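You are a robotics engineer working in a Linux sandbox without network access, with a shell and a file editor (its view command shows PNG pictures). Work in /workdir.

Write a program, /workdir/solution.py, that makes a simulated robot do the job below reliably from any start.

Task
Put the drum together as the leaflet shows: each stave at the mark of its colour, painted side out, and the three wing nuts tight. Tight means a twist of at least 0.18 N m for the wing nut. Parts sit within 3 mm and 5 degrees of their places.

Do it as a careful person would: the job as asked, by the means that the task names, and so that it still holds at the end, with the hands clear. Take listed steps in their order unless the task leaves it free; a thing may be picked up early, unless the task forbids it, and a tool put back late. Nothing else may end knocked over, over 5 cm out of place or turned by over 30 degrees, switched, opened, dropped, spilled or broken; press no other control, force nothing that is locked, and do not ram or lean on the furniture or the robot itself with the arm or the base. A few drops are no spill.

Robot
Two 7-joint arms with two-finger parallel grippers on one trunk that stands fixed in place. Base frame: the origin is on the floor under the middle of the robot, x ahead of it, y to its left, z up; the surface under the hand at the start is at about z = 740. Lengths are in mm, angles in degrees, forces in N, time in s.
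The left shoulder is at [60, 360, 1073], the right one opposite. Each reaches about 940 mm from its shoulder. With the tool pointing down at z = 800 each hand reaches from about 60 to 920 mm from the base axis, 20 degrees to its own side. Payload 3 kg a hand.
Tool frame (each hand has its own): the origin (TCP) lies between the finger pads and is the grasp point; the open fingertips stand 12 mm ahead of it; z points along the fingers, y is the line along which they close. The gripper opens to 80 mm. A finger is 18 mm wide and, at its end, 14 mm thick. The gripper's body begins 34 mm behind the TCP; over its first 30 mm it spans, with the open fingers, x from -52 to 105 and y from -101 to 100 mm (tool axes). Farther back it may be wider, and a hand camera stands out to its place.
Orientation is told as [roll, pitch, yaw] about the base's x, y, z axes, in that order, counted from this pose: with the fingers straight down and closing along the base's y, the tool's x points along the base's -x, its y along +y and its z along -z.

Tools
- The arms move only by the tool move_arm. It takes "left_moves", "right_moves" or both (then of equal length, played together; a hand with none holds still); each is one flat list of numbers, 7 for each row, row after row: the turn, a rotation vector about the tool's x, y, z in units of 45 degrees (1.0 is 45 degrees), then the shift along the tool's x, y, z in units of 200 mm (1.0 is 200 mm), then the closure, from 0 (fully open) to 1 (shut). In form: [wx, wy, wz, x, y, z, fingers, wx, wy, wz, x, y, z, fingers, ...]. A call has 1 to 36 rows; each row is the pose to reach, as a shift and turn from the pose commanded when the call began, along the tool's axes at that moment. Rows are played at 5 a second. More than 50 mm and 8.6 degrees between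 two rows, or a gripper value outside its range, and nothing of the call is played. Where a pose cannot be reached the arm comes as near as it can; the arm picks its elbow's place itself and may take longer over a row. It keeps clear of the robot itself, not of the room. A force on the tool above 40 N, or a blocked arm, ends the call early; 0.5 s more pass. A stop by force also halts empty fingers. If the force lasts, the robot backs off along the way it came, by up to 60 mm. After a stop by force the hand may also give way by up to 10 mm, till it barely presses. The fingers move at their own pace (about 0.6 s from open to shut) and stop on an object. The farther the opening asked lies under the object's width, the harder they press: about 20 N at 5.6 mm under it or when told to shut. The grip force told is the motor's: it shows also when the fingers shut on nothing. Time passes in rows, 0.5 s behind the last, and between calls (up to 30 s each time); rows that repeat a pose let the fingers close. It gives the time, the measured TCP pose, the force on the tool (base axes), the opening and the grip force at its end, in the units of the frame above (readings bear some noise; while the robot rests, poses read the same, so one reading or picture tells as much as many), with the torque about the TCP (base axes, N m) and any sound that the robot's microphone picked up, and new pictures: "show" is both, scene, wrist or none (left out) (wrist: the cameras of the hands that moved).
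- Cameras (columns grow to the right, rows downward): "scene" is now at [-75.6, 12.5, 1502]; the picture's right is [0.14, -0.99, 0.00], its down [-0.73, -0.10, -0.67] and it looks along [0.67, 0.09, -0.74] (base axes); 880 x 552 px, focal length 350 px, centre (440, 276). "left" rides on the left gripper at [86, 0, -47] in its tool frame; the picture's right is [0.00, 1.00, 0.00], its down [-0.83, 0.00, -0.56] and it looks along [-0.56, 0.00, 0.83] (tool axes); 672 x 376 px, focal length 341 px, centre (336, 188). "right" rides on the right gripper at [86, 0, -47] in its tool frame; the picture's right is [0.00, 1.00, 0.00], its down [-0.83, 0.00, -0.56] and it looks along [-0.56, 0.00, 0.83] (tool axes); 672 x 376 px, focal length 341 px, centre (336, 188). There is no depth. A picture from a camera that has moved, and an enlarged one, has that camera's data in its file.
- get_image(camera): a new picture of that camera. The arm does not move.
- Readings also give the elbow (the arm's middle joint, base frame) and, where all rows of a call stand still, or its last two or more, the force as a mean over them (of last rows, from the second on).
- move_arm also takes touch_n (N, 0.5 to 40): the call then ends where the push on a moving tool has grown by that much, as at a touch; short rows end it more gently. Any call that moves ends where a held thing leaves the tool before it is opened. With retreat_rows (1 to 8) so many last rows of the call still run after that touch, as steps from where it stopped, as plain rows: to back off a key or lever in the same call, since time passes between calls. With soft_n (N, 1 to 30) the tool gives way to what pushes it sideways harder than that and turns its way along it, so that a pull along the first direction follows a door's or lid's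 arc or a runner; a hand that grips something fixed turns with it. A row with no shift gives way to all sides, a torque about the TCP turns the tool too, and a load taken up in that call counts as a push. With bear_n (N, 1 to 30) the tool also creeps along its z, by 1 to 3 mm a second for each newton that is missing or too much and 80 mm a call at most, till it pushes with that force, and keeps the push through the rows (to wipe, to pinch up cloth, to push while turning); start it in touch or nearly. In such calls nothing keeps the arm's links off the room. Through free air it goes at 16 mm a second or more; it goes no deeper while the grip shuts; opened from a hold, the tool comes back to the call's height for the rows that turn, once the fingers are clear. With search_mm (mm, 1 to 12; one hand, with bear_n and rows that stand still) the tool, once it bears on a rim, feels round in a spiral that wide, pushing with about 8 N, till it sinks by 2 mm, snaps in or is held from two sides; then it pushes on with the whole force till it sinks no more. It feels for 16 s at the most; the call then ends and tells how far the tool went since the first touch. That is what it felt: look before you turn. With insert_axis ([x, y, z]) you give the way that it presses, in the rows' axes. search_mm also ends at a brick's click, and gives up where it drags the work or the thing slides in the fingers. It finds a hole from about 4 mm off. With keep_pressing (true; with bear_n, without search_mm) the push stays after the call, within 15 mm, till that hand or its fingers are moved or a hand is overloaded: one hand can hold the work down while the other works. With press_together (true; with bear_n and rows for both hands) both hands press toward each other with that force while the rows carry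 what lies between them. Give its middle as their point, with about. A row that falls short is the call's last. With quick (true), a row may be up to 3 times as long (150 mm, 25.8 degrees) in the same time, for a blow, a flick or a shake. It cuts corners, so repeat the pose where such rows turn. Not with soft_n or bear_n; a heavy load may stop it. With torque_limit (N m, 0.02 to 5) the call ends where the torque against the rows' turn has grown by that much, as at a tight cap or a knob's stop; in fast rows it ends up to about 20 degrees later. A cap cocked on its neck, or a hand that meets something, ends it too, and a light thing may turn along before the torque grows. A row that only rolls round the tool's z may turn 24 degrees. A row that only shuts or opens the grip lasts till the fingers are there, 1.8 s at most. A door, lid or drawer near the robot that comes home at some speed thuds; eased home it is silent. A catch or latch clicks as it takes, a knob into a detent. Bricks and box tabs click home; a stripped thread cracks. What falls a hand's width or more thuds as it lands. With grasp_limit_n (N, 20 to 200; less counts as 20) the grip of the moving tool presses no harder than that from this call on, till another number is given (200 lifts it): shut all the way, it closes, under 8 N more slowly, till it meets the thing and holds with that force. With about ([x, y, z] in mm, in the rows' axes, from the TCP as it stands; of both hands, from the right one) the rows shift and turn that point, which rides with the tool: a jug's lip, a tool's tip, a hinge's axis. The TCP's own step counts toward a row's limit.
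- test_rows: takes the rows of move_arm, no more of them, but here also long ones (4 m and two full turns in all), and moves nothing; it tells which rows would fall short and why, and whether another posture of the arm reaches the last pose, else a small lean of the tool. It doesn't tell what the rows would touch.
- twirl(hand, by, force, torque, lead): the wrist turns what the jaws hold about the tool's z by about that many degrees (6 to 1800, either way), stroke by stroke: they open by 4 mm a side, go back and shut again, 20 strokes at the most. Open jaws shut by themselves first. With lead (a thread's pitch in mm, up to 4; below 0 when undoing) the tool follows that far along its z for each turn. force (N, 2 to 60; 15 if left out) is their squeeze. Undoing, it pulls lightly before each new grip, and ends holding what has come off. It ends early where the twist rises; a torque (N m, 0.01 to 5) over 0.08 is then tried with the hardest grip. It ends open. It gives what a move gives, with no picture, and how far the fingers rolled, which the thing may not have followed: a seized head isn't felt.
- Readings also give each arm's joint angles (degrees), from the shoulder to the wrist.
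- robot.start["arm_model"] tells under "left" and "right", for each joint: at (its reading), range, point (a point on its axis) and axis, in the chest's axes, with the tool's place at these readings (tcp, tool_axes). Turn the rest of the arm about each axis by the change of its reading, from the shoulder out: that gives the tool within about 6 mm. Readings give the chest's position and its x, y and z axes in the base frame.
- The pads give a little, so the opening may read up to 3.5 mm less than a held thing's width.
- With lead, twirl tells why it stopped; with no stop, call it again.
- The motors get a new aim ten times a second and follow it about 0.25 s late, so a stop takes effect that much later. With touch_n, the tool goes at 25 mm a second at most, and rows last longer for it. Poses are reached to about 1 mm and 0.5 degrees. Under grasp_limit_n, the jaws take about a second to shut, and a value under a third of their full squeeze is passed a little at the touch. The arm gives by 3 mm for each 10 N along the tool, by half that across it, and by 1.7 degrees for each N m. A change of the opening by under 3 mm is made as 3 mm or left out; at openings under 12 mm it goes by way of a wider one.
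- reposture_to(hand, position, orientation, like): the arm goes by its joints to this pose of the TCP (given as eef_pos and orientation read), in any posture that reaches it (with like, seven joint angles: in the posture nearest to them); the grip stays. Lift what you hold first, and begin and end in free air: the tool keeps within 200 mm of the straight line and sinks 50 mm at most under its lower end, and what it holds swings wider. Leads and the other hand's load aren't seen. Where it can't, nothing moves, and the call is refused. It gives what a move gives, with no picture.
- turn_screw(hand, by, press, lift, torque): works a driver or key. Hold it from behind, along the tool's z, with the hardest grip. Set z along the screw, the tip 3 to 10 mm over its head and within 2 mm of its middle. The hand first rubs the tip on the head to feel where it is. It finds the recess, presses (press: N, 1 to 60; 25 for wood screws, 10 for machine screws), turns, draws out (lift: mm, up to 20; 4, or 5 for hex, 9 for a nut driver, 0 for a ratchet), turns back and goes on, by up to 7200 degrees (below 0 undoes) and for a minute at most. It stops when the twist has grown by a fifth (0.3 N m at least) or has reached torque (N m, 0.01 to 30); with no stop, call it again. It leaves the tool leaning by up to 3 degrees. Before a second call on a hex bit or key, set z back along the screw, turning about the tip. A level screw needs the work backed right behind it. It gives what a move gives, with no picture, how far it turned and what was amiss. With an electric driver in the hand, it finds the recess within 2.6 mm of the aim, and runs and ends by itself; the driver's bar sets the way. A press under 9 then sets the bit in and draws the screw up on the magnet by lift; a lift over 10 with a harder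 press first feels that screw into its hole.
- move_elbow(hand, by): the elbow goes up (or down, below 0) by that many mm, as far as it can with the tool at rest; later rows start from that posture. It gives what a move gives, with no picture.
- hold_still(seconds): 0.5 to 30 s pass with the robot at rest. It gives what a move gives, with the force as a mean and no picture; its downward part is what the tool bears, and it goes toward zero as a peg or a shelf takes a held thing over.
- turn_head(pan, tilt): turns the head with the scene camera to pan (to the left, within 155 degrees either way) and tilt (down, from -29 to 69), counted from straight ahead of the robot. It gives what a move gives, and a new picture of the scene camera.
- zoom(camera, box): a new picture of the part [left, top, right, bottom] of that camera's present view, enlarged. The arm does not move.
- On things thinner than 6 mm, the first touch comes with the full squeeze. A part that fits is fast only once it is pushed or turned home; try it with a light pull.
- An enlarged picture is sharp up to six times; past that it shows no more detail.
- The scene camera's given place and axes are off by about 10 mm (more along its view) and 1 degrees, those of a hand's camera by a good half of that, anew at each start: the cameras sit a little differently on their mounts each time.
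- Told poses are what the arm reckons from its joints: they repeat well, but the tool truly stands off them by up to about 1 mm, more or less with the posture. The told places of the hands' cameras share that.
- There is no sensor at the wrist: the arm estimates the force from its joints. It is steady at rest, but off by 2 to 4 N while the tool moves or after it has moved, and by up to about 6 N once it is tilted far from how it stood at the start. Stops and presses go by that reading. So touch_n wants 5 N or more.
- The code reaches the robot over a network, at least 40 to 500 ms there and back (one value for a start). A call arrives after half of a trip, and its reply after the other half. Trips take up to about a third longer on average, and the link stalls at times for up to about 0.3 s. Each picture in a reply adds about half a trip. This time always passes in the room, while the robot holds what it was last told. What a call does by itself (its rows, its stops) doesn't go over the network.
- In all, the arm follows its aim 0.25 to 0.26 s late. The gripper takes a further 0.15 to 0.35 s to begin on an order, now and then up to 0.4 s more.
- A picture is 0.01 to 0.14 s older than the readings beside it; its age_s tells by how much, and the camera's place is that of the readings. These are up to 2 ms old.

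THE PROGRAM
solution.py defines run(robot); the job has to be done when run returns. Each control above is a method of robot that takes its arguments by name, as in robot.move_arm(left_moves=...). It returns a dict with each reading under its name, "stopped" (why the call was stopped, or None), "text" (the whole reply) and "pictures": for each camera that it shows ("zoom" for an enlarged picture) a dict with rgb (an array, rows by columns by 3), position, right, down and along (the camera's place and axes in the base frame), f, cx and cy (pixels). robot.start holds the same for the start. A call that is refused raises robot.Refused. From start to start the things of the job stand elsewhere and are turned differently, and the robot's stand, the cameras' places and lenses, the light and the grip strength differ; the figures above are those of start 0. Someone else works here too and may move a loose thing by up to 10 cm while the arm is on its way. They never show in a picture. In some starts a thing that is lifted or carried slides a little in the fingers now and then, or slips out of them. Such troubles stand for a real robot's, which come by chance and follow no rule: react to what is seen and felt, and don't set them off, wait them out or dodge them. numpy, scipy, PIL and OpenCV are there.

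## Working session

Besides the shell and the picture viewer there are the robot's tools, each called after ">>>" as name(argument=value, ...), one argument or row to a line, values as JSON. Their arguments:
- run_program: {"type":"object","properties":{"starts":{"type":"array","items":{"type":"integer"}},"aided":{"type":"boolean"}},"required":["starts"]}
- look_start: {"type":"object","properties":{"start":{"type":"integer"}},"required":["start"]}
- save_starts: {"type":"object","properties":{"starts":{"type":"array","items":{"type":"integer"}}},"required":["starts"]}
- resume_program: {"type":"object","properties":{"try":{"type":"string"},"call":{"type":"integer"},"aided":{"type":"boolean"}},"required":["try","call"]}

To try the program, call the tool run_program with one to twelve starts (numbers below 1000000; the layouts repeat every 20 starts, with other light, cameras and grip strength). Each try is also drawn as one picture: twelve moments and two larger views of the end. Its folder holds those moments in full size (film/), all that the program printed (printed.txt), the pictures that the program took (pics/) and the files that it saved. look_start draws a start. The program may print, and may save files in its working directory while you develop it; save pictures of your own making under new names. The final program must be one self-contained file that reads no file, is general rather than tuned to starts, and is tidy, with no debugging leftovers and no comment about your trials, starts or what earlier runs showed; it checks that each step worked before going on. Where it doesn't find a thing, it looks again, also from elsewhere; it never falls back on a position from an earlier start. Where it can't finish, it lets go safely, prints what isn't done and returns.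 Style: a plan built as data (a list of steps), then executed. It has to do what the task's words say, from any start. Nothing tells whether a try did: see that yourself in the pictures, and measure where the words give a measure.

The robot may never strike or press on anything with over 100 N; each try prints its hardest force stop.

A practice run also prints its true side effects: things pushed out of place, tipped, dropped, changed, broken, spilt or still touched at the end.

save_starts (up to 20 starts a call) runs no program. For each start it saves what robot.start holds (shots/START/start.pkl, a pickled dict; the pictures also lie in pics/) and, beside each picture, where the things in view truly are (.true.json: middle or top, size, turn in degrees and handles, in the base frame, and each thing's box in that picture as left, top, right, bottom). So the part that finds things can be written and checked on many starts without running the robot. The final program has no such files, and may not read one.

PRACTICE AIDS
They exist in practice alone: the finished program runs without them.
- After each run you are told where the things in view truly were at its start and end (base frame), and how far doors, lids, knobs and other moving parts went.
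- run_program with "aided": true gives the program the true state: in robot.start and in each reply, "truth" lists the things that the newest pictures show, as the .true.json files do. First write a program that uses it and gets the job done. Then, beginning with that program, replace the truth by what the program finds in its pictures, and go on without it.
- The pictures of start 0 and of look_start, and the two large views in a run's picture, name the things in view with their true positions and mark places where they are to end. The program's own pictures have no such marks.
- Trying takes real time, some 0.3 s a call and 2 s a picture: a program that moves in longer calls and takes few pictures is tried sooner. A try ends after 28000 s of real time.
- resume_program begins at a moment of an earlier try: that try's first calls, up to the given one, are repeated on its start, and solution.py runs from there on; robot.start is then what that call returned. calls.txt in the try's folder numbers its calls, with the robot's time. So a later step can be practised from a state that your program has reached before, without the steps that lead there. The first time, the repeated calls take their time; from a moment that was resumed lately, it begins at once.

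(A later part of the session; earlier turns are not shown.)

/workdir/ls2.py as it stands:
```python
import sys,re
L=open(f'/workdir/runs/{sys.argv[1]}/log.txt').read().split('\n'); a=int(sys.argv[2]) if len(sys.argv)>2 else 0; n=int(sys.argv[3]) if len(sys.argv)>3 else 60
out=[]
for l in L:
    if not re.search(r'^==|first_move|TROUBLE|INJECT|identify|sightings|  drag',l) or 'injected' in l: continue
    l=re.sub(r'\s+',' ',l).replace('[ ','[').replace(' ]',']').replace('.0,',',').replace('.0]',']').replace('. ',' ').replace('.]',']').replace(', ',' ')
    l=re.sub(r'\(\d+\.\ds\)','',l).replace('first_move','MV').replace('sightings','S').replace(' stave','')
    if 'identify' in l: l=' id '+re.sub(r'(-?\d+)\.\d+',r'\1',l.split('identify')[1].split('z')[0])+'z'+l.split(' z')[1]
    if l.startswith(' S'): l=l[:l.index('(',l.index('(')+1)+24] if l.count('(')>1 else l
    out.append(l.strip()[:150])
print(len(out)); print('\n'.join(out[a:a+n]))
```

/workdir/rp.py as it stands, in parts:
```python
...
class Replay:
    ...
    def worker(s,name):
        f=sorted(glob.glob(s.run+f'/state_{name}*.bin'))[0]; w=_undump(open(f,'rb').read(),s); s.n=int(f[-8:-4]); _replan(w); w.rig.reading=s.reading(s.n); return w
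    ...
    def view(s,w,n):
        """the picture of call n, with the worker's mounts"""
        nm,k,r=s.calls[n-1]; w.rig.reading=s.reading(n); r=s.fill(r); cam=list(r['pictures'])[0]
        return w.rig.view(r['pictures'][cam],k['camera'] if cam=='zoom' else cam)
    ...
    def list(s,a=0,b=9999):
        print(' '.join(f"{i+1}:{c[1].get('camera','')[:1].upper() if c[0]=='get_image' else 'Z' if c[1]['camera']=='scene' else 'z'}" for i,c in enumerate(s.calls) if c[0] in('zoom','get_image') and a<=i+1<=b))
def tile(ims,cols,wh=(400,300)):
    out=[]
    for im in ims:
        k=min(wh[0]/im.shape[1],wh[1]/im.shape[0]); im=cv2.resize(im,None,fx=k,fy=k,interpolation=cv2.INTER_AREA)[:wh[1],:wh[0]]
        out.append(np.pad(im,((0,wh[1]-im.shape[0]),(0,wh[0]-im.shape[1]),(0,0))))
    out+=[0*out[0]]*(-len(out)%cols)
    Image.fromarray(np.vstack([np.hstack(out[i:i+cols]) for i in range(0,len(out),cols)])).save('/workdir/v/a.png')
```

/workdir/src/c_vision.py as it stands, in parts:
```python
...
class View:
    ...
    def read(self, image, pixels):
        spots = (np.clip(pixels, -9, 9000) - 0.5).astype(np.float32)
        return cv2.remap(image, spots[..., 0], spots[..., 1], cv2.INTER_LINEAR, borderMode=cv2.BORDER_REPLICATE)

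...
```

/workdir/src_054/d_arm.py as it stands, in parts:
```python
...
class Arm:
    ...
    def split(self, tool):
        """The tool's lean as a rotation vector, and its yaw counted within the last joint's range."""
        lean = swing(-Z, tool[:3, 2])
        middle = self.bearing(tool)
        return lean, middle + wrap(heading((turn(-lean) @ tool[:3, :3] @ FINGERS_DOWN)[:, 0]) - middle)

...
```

```bash
cd /workdir && for s in 148 151; do echo == $s; n=$(grep -n "nut slipped" runs/058_start$s/log.txt | head -1 | cut -d: -f1); sed -n "$((n-14)),$((n))p" runs/058_start$s/log.txt | cut -c1-330; done; grep -A1 -B6 "limit at" runs/058_start148/log.txt | head -12 | cut -c1-260
```

```text
== 148
== step 16 nut call 619 t 1229.3
  first_move nut [ 546. -214.  749.   56.   72.  -28.] 2.22 right grasp [  -5.    2.   15. -106.   19.  125.] ('stage', [457.0, -216.0, 744.0, 21.0, 27.0, -35.0])  (0.9s)
  # 620 l 22  t 1237.0 [380.1, 600.7, 1099.7] [0.0, 0.0, 0.1] F [1.5, -1.9, -1.1] M [-0.11, 0.31, -0.02] w 80.0 0.0 
  # 621 r 27  t 1243.6 [557.4, -230.4, 791.8] [-0.3, -9.1, 124.4] F [-2.1, -0.5, 0.3] M [0.15, -0.18, 0.07] w 54.0 0.0 
  spot nut 0.69 at [ 546.17 -213.35  748.53] moved [ 0.41  0.29 -0.02] [-0.47  1.37 -0.97] (0.1s)
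  # 623 r 2  t 1245.2 [556.7, -229.4, 779.4] [0.4, -8.8, 123.7] F [-0.4, -2.4, 0.6] M [0.28, -0.01, 0.03] w 54.0 0.0 
  # 624 r 7 {'touch_n': 7.0} t 1247.4 [554.1, -225.6, 754.3] [-0.1, -9.0, 123.3] F [0.2, -1.7, -0.5] M [0.23, 0.06, 0.08] w 54.0 0.0 
  # 625 r 5 {'touch_n': 5} t 1249.0 [554.4, -225.9, 753.9] [0.0, -9.0, 123.3] F [-0.2, -2.1, -0.3] M [0.28, -0.01, 0.02] w 54.0 0.0 ["stopped in row 4 (right hand): the force on the tool changed by as much as was asked; the commanded pose now lies on the row's line, as far along as the tool got"]
  # 626 r 2  t 1250.5 [554.5, -225.9, 753.9] [-0.1, -9.0, 123.3] F [-0.1, -2.0, -0.5] M [0.27, 0.03, 0.0] w 37.2 41.1 
  # 627 r 5 {'touch_n': 14} t 1252.3 [554.4, -225.6, 777.4] [-0.1, -9.0, 123.3] F [-0.6, 0.4, -1.7] M [0.12, 0.05, 0.03] w 37.2 40.7 
  # 628 r 12  t 1255.5 [459.5, -219.5, 785.2] [-1.5, 46.9, 124.7] F [-1.1, -1.5, 0.5] M [0.39, 0.19, 0.02] w 37.2 41.0 
  track_held 0.85 [0.76] moved [-0.68 -0.07 -0.58  0.81  0.82 -0.49] (0.2s)
  # 630 r 5 {'touch_n': 7.0} t 1257.8 [459.4, -219.7, 766.6] [-0.8, 46.7, 124.2] F [-0.9, -1.5, 2.3] M [0.47, 0.27, 0.05] w 37.2 40.8 
  # 631 r 10 {'touch_n': 5} t 1260.6 [459.9, -219.7, 757.1] [-1.0, 46.5, 123.6] F [-0.8, -2.6, 0.7] M [0.44, 0.21, 0.05] w 15.0 41.4 
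!! TROUBLE the nut slipped from the fingers
== 151
  # 613 r 2  t 1163.2 [511.1, -172.0, 755.5] [0.5, 18.1, 117.7] F [0.8, -1.5, 1.2] M [0.41, 0.32, 0.02] w 39.3 21.9 
  # 614 r 2  t 1164.7 [511.1, -172.0, 755.5] [0.5, 18.1, 117.7] F [0.8, -1.5, 1.5] M [0.42, 0.35, 0.02] w 54.3 0.1 
  # 615 r 5  t 1166.3 [505.4, -161.3, 791.5] [0.5, 18.1, 117.7] F [-0.1, -0.7, 0.2] M [0.28, 0.12, 0.06] w 54.3 0.1 
  first_move nut [ 506. -163.  753.   62.  103.  -40.] 4.13 right grasp [ -10.   -0.   13.  124.    1. -130.] ('stage', [508.0, -165.0, 745.0, 19.0, 31.0, -62.0])  (0.6s)
  # 616 r 10  t 1169.5 [522.0, -193.7, 789.5] [-0.3, -29.0, 117.0] F [1.9, -1.0, -2.1] M [0.09, 0.17, 0.13] w 54.3 0.1 
  spot nut 0.19 at [ 508.97 -164.65  752.74] moved [ 2.63 -1.88 -0.16] [ 0.07 -0.15  6.44] (0.1s)
  first_move nut [ 509. -161.  748.   36.   90.  -62.] 2.2 right grasp [  -6.   -2.   15.  108.   18. -125.] ('stage', [508.0, -166.0, 745.0, 14.0, 34.0, -79.0])  (0.4s)
  # 618 r 6  t 1172.3 [519.2, -179.7, 792.0] [0.1, -9.0, 117.6] F [2.9, -1.3, -1.5] M [0.25, 0.41, 0.24] w 54.3 0.2 
  spot nut 0.68 at [ 508.35 -161.09  748.2 ] moved [-0.35  0.35 -0.08] [-0.04  0.06 -0.19] (0.1s)
  # 620 r 2  t 1173.8 [516.5, -178.6, 780.0] [0.1, -9.0, 117.6] F [1.2, -0.9, -0.4] M [0.3, 0.19, 0.02] w 54.3 0.0 
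  # 621 r 7 {'touch_n': 7.0} t 1175.8 [515.9, -174.1, 755.2] [0.1, -9.0, 117.2] F [0.2, -0.1, 1.4] M [0.04, 0.24, 0.08] w 54.3 0.0 
  # 622 r 5 {'touch_n': 5} t 1177.5 [516.0, -174.4, 753.4] [0.1, -9.0, 117.2] F [1.2, -1.0, 1.0] M [0.12, 0.38, 0.14] w 54.3 0.1 ["stopped in row 5 (right hand): the force on the tool changed by as much as was asked; the commanded pose now lies on the row's line, as far along as the tool got"]
  # 623 r 2  t 1179.4 [515.5, -174.4, 753.7] [0.0, -9.0, 117.2] F [1.0, -1.0, 1.3] M [0.15, 0.26, 0.08] w 37.8 22.1 
  # 624 r 5 {'touch_n': 14} t 1180.5 [516.6, -174.6, 762.4] [-0.5, -8.8, 117.2] F [-0.3, -1.8, 5.1] M [0.28, 0.15, 0.03] w 24.3 21.8 ['stopped in row 2 (right hand): the held thing left the tool; the commanded pose is now the measured one']
!! TROUBLE the nut slipped from the fingers
  # 82 l 5  t 179.4 [496.7, 88.6, 790.7] [-0.1, 21.5, -129.6] F [0.5, -2.3, -1.8] M [-0.08, 0.12, 0.01] w 62.1 0.0 
  first_move red stave [ 449.   30.  745.  -37. -105.  105.] 3.03 left grasp [  0.  -7. -90.  69. -69.  69.] seat PASS (0.2s)
  # 83 l 8  t 182.0 [506.6, 99.8, 930.9] [0.2, -0.2, -129.3] F [-1.1, -2.0, -1.6] M [-0.03, -0.25, 0.06] w 62.1 0.0 
  # 84 l 29 {'touch_n': 10} t 188.5 [505.4, 100.2, 789.5] [-0.2, 0.3, -129.3] F [0.8, -1.9, -0.2] M [0.07, 0.07, 0.11] w 62.1 0.1 
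  spot red stave 0.52 at [449.25  30.07 745.88] moved [0.24 0.25 0.83] [-0.96 -0.18  0.21] (0.1s)
  # 86 l 2  t 190.2 [505.6, 100.0, 777.4] [0.2, -0.1, -129.3] F [1.2, -1.8, -1.2] M [-0.01, 0.0, 0.04] w 62.1 0.0 
  # 87 l 7 {'touch_n': 7.0} t 192.6 [505.9, 100.3, 751.9] [0.0, -0.1, -128.8] F [-0.5, -2.2, -0.7] M [0.05, -0.07, 0.14] w 62.1 0.1 ['stopped in row 7 (left hand): the force on the tool passed its limit at 40 N (the readings are from after the stop); the comma
  # 88 l 5 {'touch_n': 5} t 194.2 [506.3, 100.0, 751.9] [0.0, -0.1, -128.8] F [-0.3, -1.8, -1.4] M [0.18, -0.05, 0.17] w 62.1 0.0 ["stopped in row 5 (left hand): the force on the tool changed by as much as was asked; the commanded pose now lies on the row's li
```

```bash
cd /workdir && cat > t68.py <<'E'
import glob,pickle,numpy as np,re
from scipy.spatial.transform import Rotation
np.set_printoptions(precision=0,suppress=True,linewidth=200)
for d in sorted(glob.glob('runs/05[2-9]_*')+glob.glob('runs/04[3-9]_*')):
    try: L=open(d+'/log.txt').read().split('\n')
    except: continue
    for i,l in enumerate(L):
        if 'slipped from' in l and 'TROUBLE' in l:
            prev=[x for x in L[max(0,i-12):i] if x.startswith('  #')]
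            m=re.search(r'# (\d+) (\w) (\d+).* t [\d.]+ (\[.*?\])',prev[-1]); row=re.search(r'row (\d+)',prev[-1])
            m0=re.search(r'# (\d+) (\w) (\d+).* t [\d.]+ (\[.*?\])',prev[-2]) if len(prev)>1 else None
            nxt=next((x for x in L[i:i+200] if 'identify' in x),'')
            print(d[5:],l[15:-25],'rows',m.group(3),'at',row and row.group(1),'from',m0 and m0.group(4),'to',m.group(4),'->',re.sub(' +',' ',nxt)[10:48])
E
python t68.py | cut -c1-190
```

```text
043_start131 blue stave rows 18 at 9 from [759.8, 386.0, 898.7] to [755.6, 287.4, 1036.4] -> stave [ 813.16 -101.27 827.34 10.32 -6
052_start140 red stave rows 23 at 1 from [710.0, 331.5, 899.4] to [710.1, 331.4, 908.4] -> stave [709.91 331.98 879.52 -0.07 0.11
052_start142 hoop rows 5 at 5 from [463.0, 231.5, 759.6] to [463.4, 231.5, 783.2] -> hoop [538.32 262.24 740.93 0.15 0.02 2
052_start142 nut rows 26 at 8 from [459.3, -215.7, 783.8] to [465.8, -200.7, 986.3] -> nut [ 514.86 -153.35 740.11 0.3 1.63 1
052_start142 nut rows 36 at 1 from [514.3, -150.8, 782.7] to [514.4, -151.8, 784.0] -> nut [ 515.17 -153.03 740.14 0.17 1.9 1
052_start143 white stave rows 26 at 7 from [762.4, 333.2, 899.0] to [761.0, 325.1, 1074.6] -> stave [789.01 207.33 745.82 89.4 -11.1
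052_start143 ring rows 17 at 6 from [471.1, -203.4, 784.4] to [470.3, -204.8, 951.7] -> buffer [703.43 -30.98 912.93 -70.6 71.
052_start145 white stave rows 18 at 4 from [722.0, 201.3, 900.6] to [721.5, 201.0, 1003.6] -> stave [764.49 67.97 746.21 101.42 4.85
052_start145 blue stave rows 27 at 4 from [759.3, 364.7, 899.6] to [759.1, 365.0, 991.0] -> stave [633.13 375.74 746. -85.84 -76.0
052_start145 buffer rows 23 at 14 from [582.6, -321.3, 777.1] to [581.1, -126.5, 979.6] -> buffer [ 662.57 -159.25 748.39 -74.84 
052_start145 nut rows 5 at 5 from [496.3, -224.9, 753.9] to [496.4, -224.3, 774.8] -> nut [ 484.27 -225.12 748.79 -35.35 82.
052_start146 blue stave rows 5 at 5 from [693.9, 314.7, 876.2] to [694.1, 315.1, 899.5] -> stave [694.44 315.5 880.97 -0.02 0. 82
052_start146 hoop rows 17 at 13 from [410.5, 368.5, 784.2] to [470.2, 220.0, 992.1] -> 
052_start147 hoop rows 20 at 4 from [441.2, 294.4, 783.2] to [441.4, 294.3, 874.9] -> hoop [512.37 289.13 740.23 -0.15 0.1 -
058_start148 red stave rows 18 at 18 from [774.5, 251.8, 899.3] to [560.9, 4.8, 1034.9] -> stave [ 461.18 -123.31 745.51 -34.51 -
058_start148 nut rows 10 at None from [459.4, -219.7, 766.6] to [459.9, -219.7, 757.1] -> 
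058_start149 buffer rows 5 at 5 from [526.3, -152.5, 753.2] to [526.6, -152.5, 776.9] -> buffer [ 525.38 -152.07 740.09 -0.51 -
058_start149 nut rows 8 at 1 from [414.5, 351.1, 777.0] to [414.4, 351.0, 782.3] -> nut [421.1 348.77 752.87 -73.97 98.6 4
058_start151 nut rows 5 at 2 from [515.5, -174.4, 753.7] to [516.6, -174.6, 762.4] -> 
058_start152 white stave rows 5 at 5 from [692.6, 224.7, 875.8] to [692.1, 224.2, 899.6] -> stave [690.32 224.12 882.06 -0.61 -1.5
058_start152 blue stave rows 5 at 5 from [690.6, 301.3, 876.3] to [690.2, 301.8, 900.1] -> stave [689.84 302.42 879.79 0.22 -0.23
058_start152 blue stave rows 5 at 5 from [784.8, 226.1, 875.9] to [784.5, 226.3, 899.8] -> stave [779.51 226.84 882.86 -1.37 -2.2
058_start152 blue stave rows 19 at 1 from [689.9, 302.1, 899.7] to [689.7, 301.8, 907.8] -> stave [690.01 302.76 879.83 0.15 -0.09
058_start152 hoop rows 20 at 3 from [494.4, 382.6, 782.8] to [494.1, 382.4, 859.7] -> hoop [497.76 304.93 740.55 -0.03 0.16 
```

```bash
cd /workdir && python ls2.py 058_start151 0 200 | sed -n '/step 15/,$p' | grep -v "^S " | head -40 | cut -c1-170; cat > t69.py <<'E'
from rp import *
ims=[]
for run,st,ns in (('058_start148','16_0619',(622,629)),('058_start151','99',(609,617,619))):
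    R=Replay(run); w=R.worker(st); R.list(ns[0]-8,ns[-1]+3)
    for n in ns:
        if R.calls[n-1][0]=='get_image':
            v=R.view(w,n); ims.append(v.rgb[150:376,186:486])
tile([cv2.resize(i,None,fx=2,fy=2,interpolation=cv2.INTER_CUBIC) for i in ims],3,(600,452))
E
python t69.py
```

```text
== step 15 nut call 430 t 760.6
MV nut [700 -307 749 125 4 -126] 2.14 right grasp [-6 -0 15 116 0 -138] ('stage' [506 -167 745 12 32 -40])
INJECT [576 -163 797.9]
== survey call 439 t 782.7
id  nut [586 -159 753 143 35 -79] z [-0.76 -0.38 -0.53] y [0.46 -0.89 -0.01]
== step 15 nut call 453 t 803.7
MV nut [748 -289 749 92 51 -92] 2.16 right grasp [-7 0 17 -103 0 148] ('stage' [505 279 745 -4 34 13])
INJECT [592.1 -217.1 797.6]
== survey call 465 t 839.0
id  nut [628 -223 748 94 34 -78] z [-0.53 -0.85 -0] y [0.81 -0.5 0.32]
== step 15 nut call 494 t 896.8
MV nut [628 -223 749 95 34 -79] 2.31 right grasp [-6 2 15 -108 17 125] ('stage' [505 279 745 2 34 31])
MV nut [510 280 740 -0 0 32] 1.56 left grasp [-0 -0 19 0 -0 -0] seat
== step 16 nut call 534 t 985.0
MV nut [881 -301 749 -63 74 62] 2.7 right grasp [-7 3 14 26 -106 -38] ('stage' [509 271 749 -63 74 62])
MV nut [509 272 753 -79 94 50] 4.19 left grasp [-10 0 13 -124 0 130] ('stage' [509 275 745 -24 28 78])
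MV nut [511 268 749 -51 86 75] 2.24 left grasp [-6 2 15 -108 18 125] ('stage' [509 275 745 -20 33 95])
MV nut [510 280 740 -0 -0 98] 0.58 left grasp [0 0 19 0 -0 180] seat
MV nut [509 272 740 0 -0 98] 0.58 left grasp [0 0 19 0 0 180] seat
== step 17 nut call 599 t 1126.8
MV nut [587 -160 754 143 35 -80] 8.43 right grasp [-7 -0 9 150 1 -99] ('stage' [506 -162 749 49 80 -50])
MV nut [506 -163 753 62 103 -40] 4.13 right grasp [-10 -0 13 124 1 -130] ('stage' [508 -165 745 19 31 -62])
MV nut [509 -161 748 36 90 -62] 2.2 right grasp [-6 -2 15 108 18 -125] ('stage' [508 -166 745 14 34 -79])
!! TROUBLE the nut slipped from the fingers
== survey call 624 t 1180.5
== step 17 nut call 670 t 1303.7
!! TROUBLE the nut is not to be found
== survey call 670 t 1303.7
== step 17 nut call 725 t 1440.6
!! TROUBLE the nut is not to be found
== survey call 725 t 1440.6
== step 17 nut call 780 t 1576.5
!! TROUBLE the nut is not to be found
== survey call 780 t 1576.5
== step 17 nut call 835 t 1714.8
614:Z 615:Z 617:L 619:L 622:R 629:R
603:R 610:R 617:R 619:R
```

View /workdir/v/a.png

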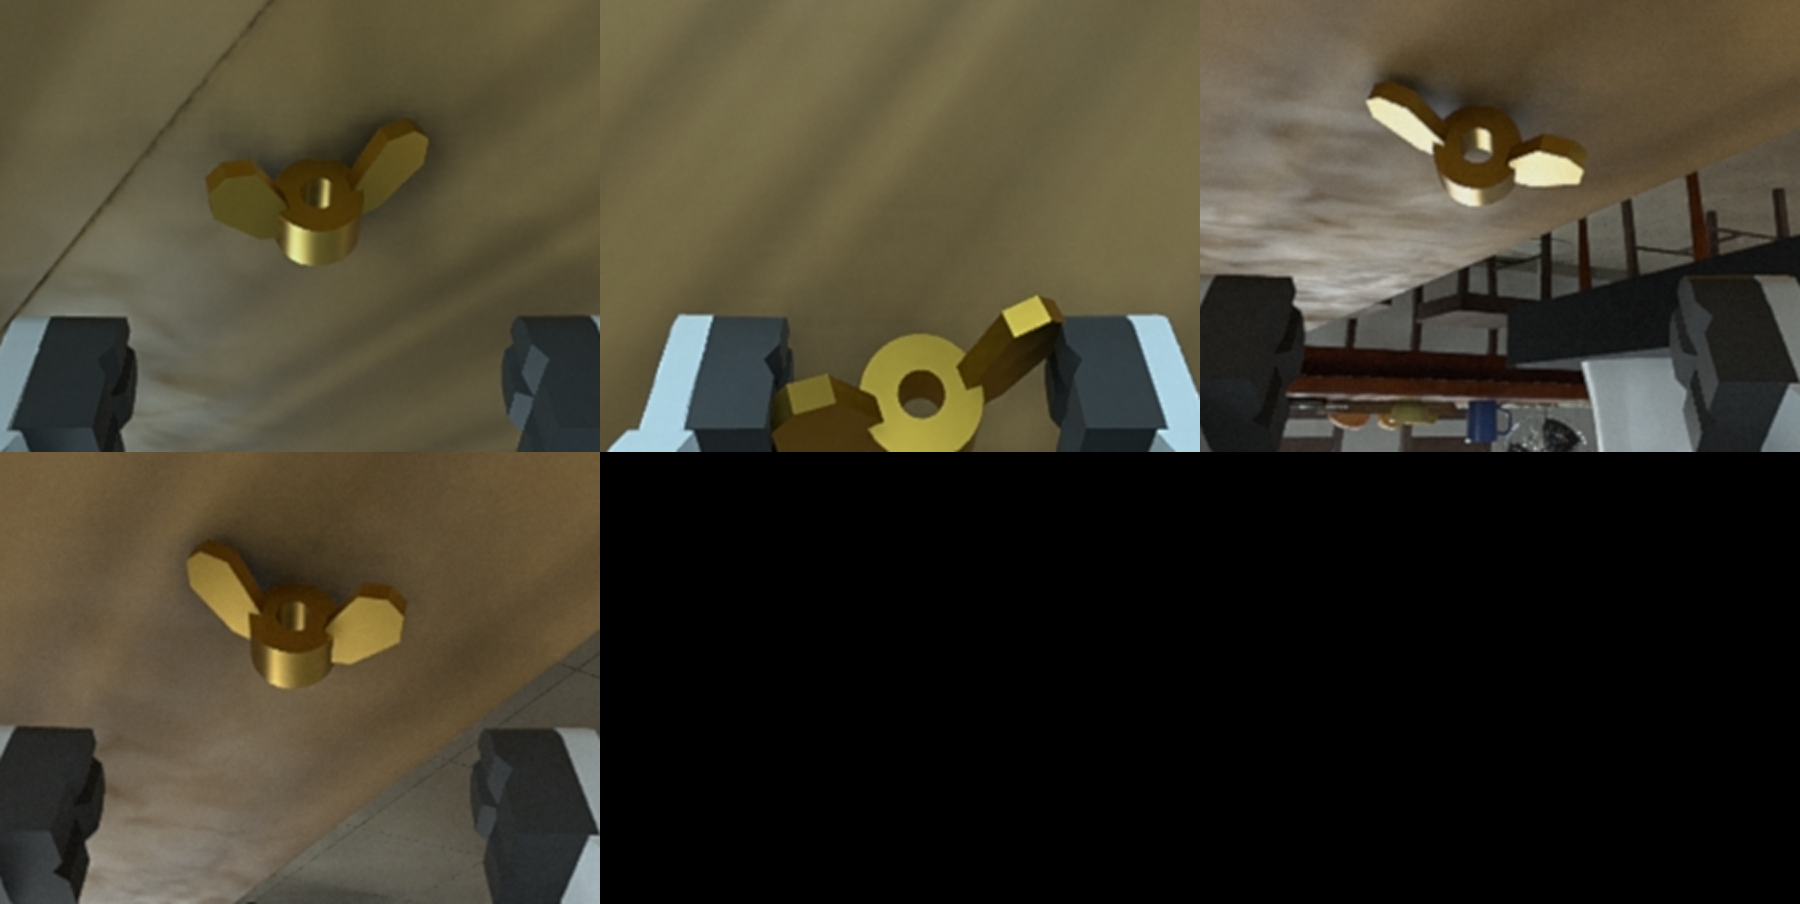

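```bash
cd /workdir && cat > t70.py <<'E'
import glob,re,numpy as np,collections
from scipy.spatial.transform import Rotation as Ro
C=collections.defaultdict(list)
for d in sorted(glob.glob('runs/0[345]*_*')):
    try: L=open(d+'/log.txt').read().split('\n')
    except: continue
    idx=[i for i,l in enumerate(L) if 'first_move' in l]+[len(L)]
    for a,b in zip(idx,idx[1:]):
        if 'first_move nut' not in L[a]: continue
        v=[np.array(x.split(),float) for x in re.findall(r'\[([-\d. ]+)\]',L[a])[:2]]
        R=Ro.from_rotvec(v[0][3:],degrees=True).as_matrix(); G=Ro.from_rotvec(v[1][3:],degrees=True).as_matrix()
        seg=L[a:b]; lift=[i for i,l in enumerate(seg) if "'touch_n': 14" in l]
        if not lift: continue
        w=float(re.search(r' w ([\d.]+)',seg[lift[0]-1]).group(1)); txt=' '.join(seg[:40])
        pose='up' if R[2,2]>.7 else 'down' if R[2,2]<-.7 else ('pitched' if R[2,2]<-.25 else 'side')+('+roll' if abs(R[2,1])>.12 else '')
        kind='tips' if abs(G[1,1])>.9 else 'axial' if abs(G[2,1])>.8 else 'other'
        out='inj' if 'INJECT' in txt else 'SLIP' if 'nut slipped' in txt else 'ok'
        C[pose,kind].append((out,w,d[5:]))
for k,v in sorted(C.items()):
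    print(k,len(v),'w',np.percentile([x[1] for x in v],[0,10,50,90,100]).round(1),[x[1:] for x in v if x[0]=='SLIP'])
E
python t70.py; sed -n '/^WING_OUT/,/^NUT = /p' src/b_shapes.py | head -20; grep -n "NUT" src/b_shapes.py
```

```text
('pitched', 'tips') 4 w [38.8 38.9 39.1 39.2 39.3] []
('side', 'axial') 1 w [10.6 10.6 10.6 10.6 10.6] []
('side', 'other') 1 w [34.5 34.5 34.5 34.5 34.5] []
('side', 'tips') 25 w [38.6 38.9 39.1 39.2 39.3] []
('side+roll', 'tips') 15 w [37.2 37.6 37.7 37.9 38.1] [(37.8, '052_start145'), (37.2, '058_start148'), (37.7, '058_start149'), (37.8, '058_start151')]
('up', 'tips') 34 w [39.  39.  39.1 39.2 39.3] [(39.2, '052_start142'), (39.2, '052_start142')]
152:BASE, STAVE, NUT, HOOP = base_shape(), stave_shape(), nut_shape(), hoop_shape()
```

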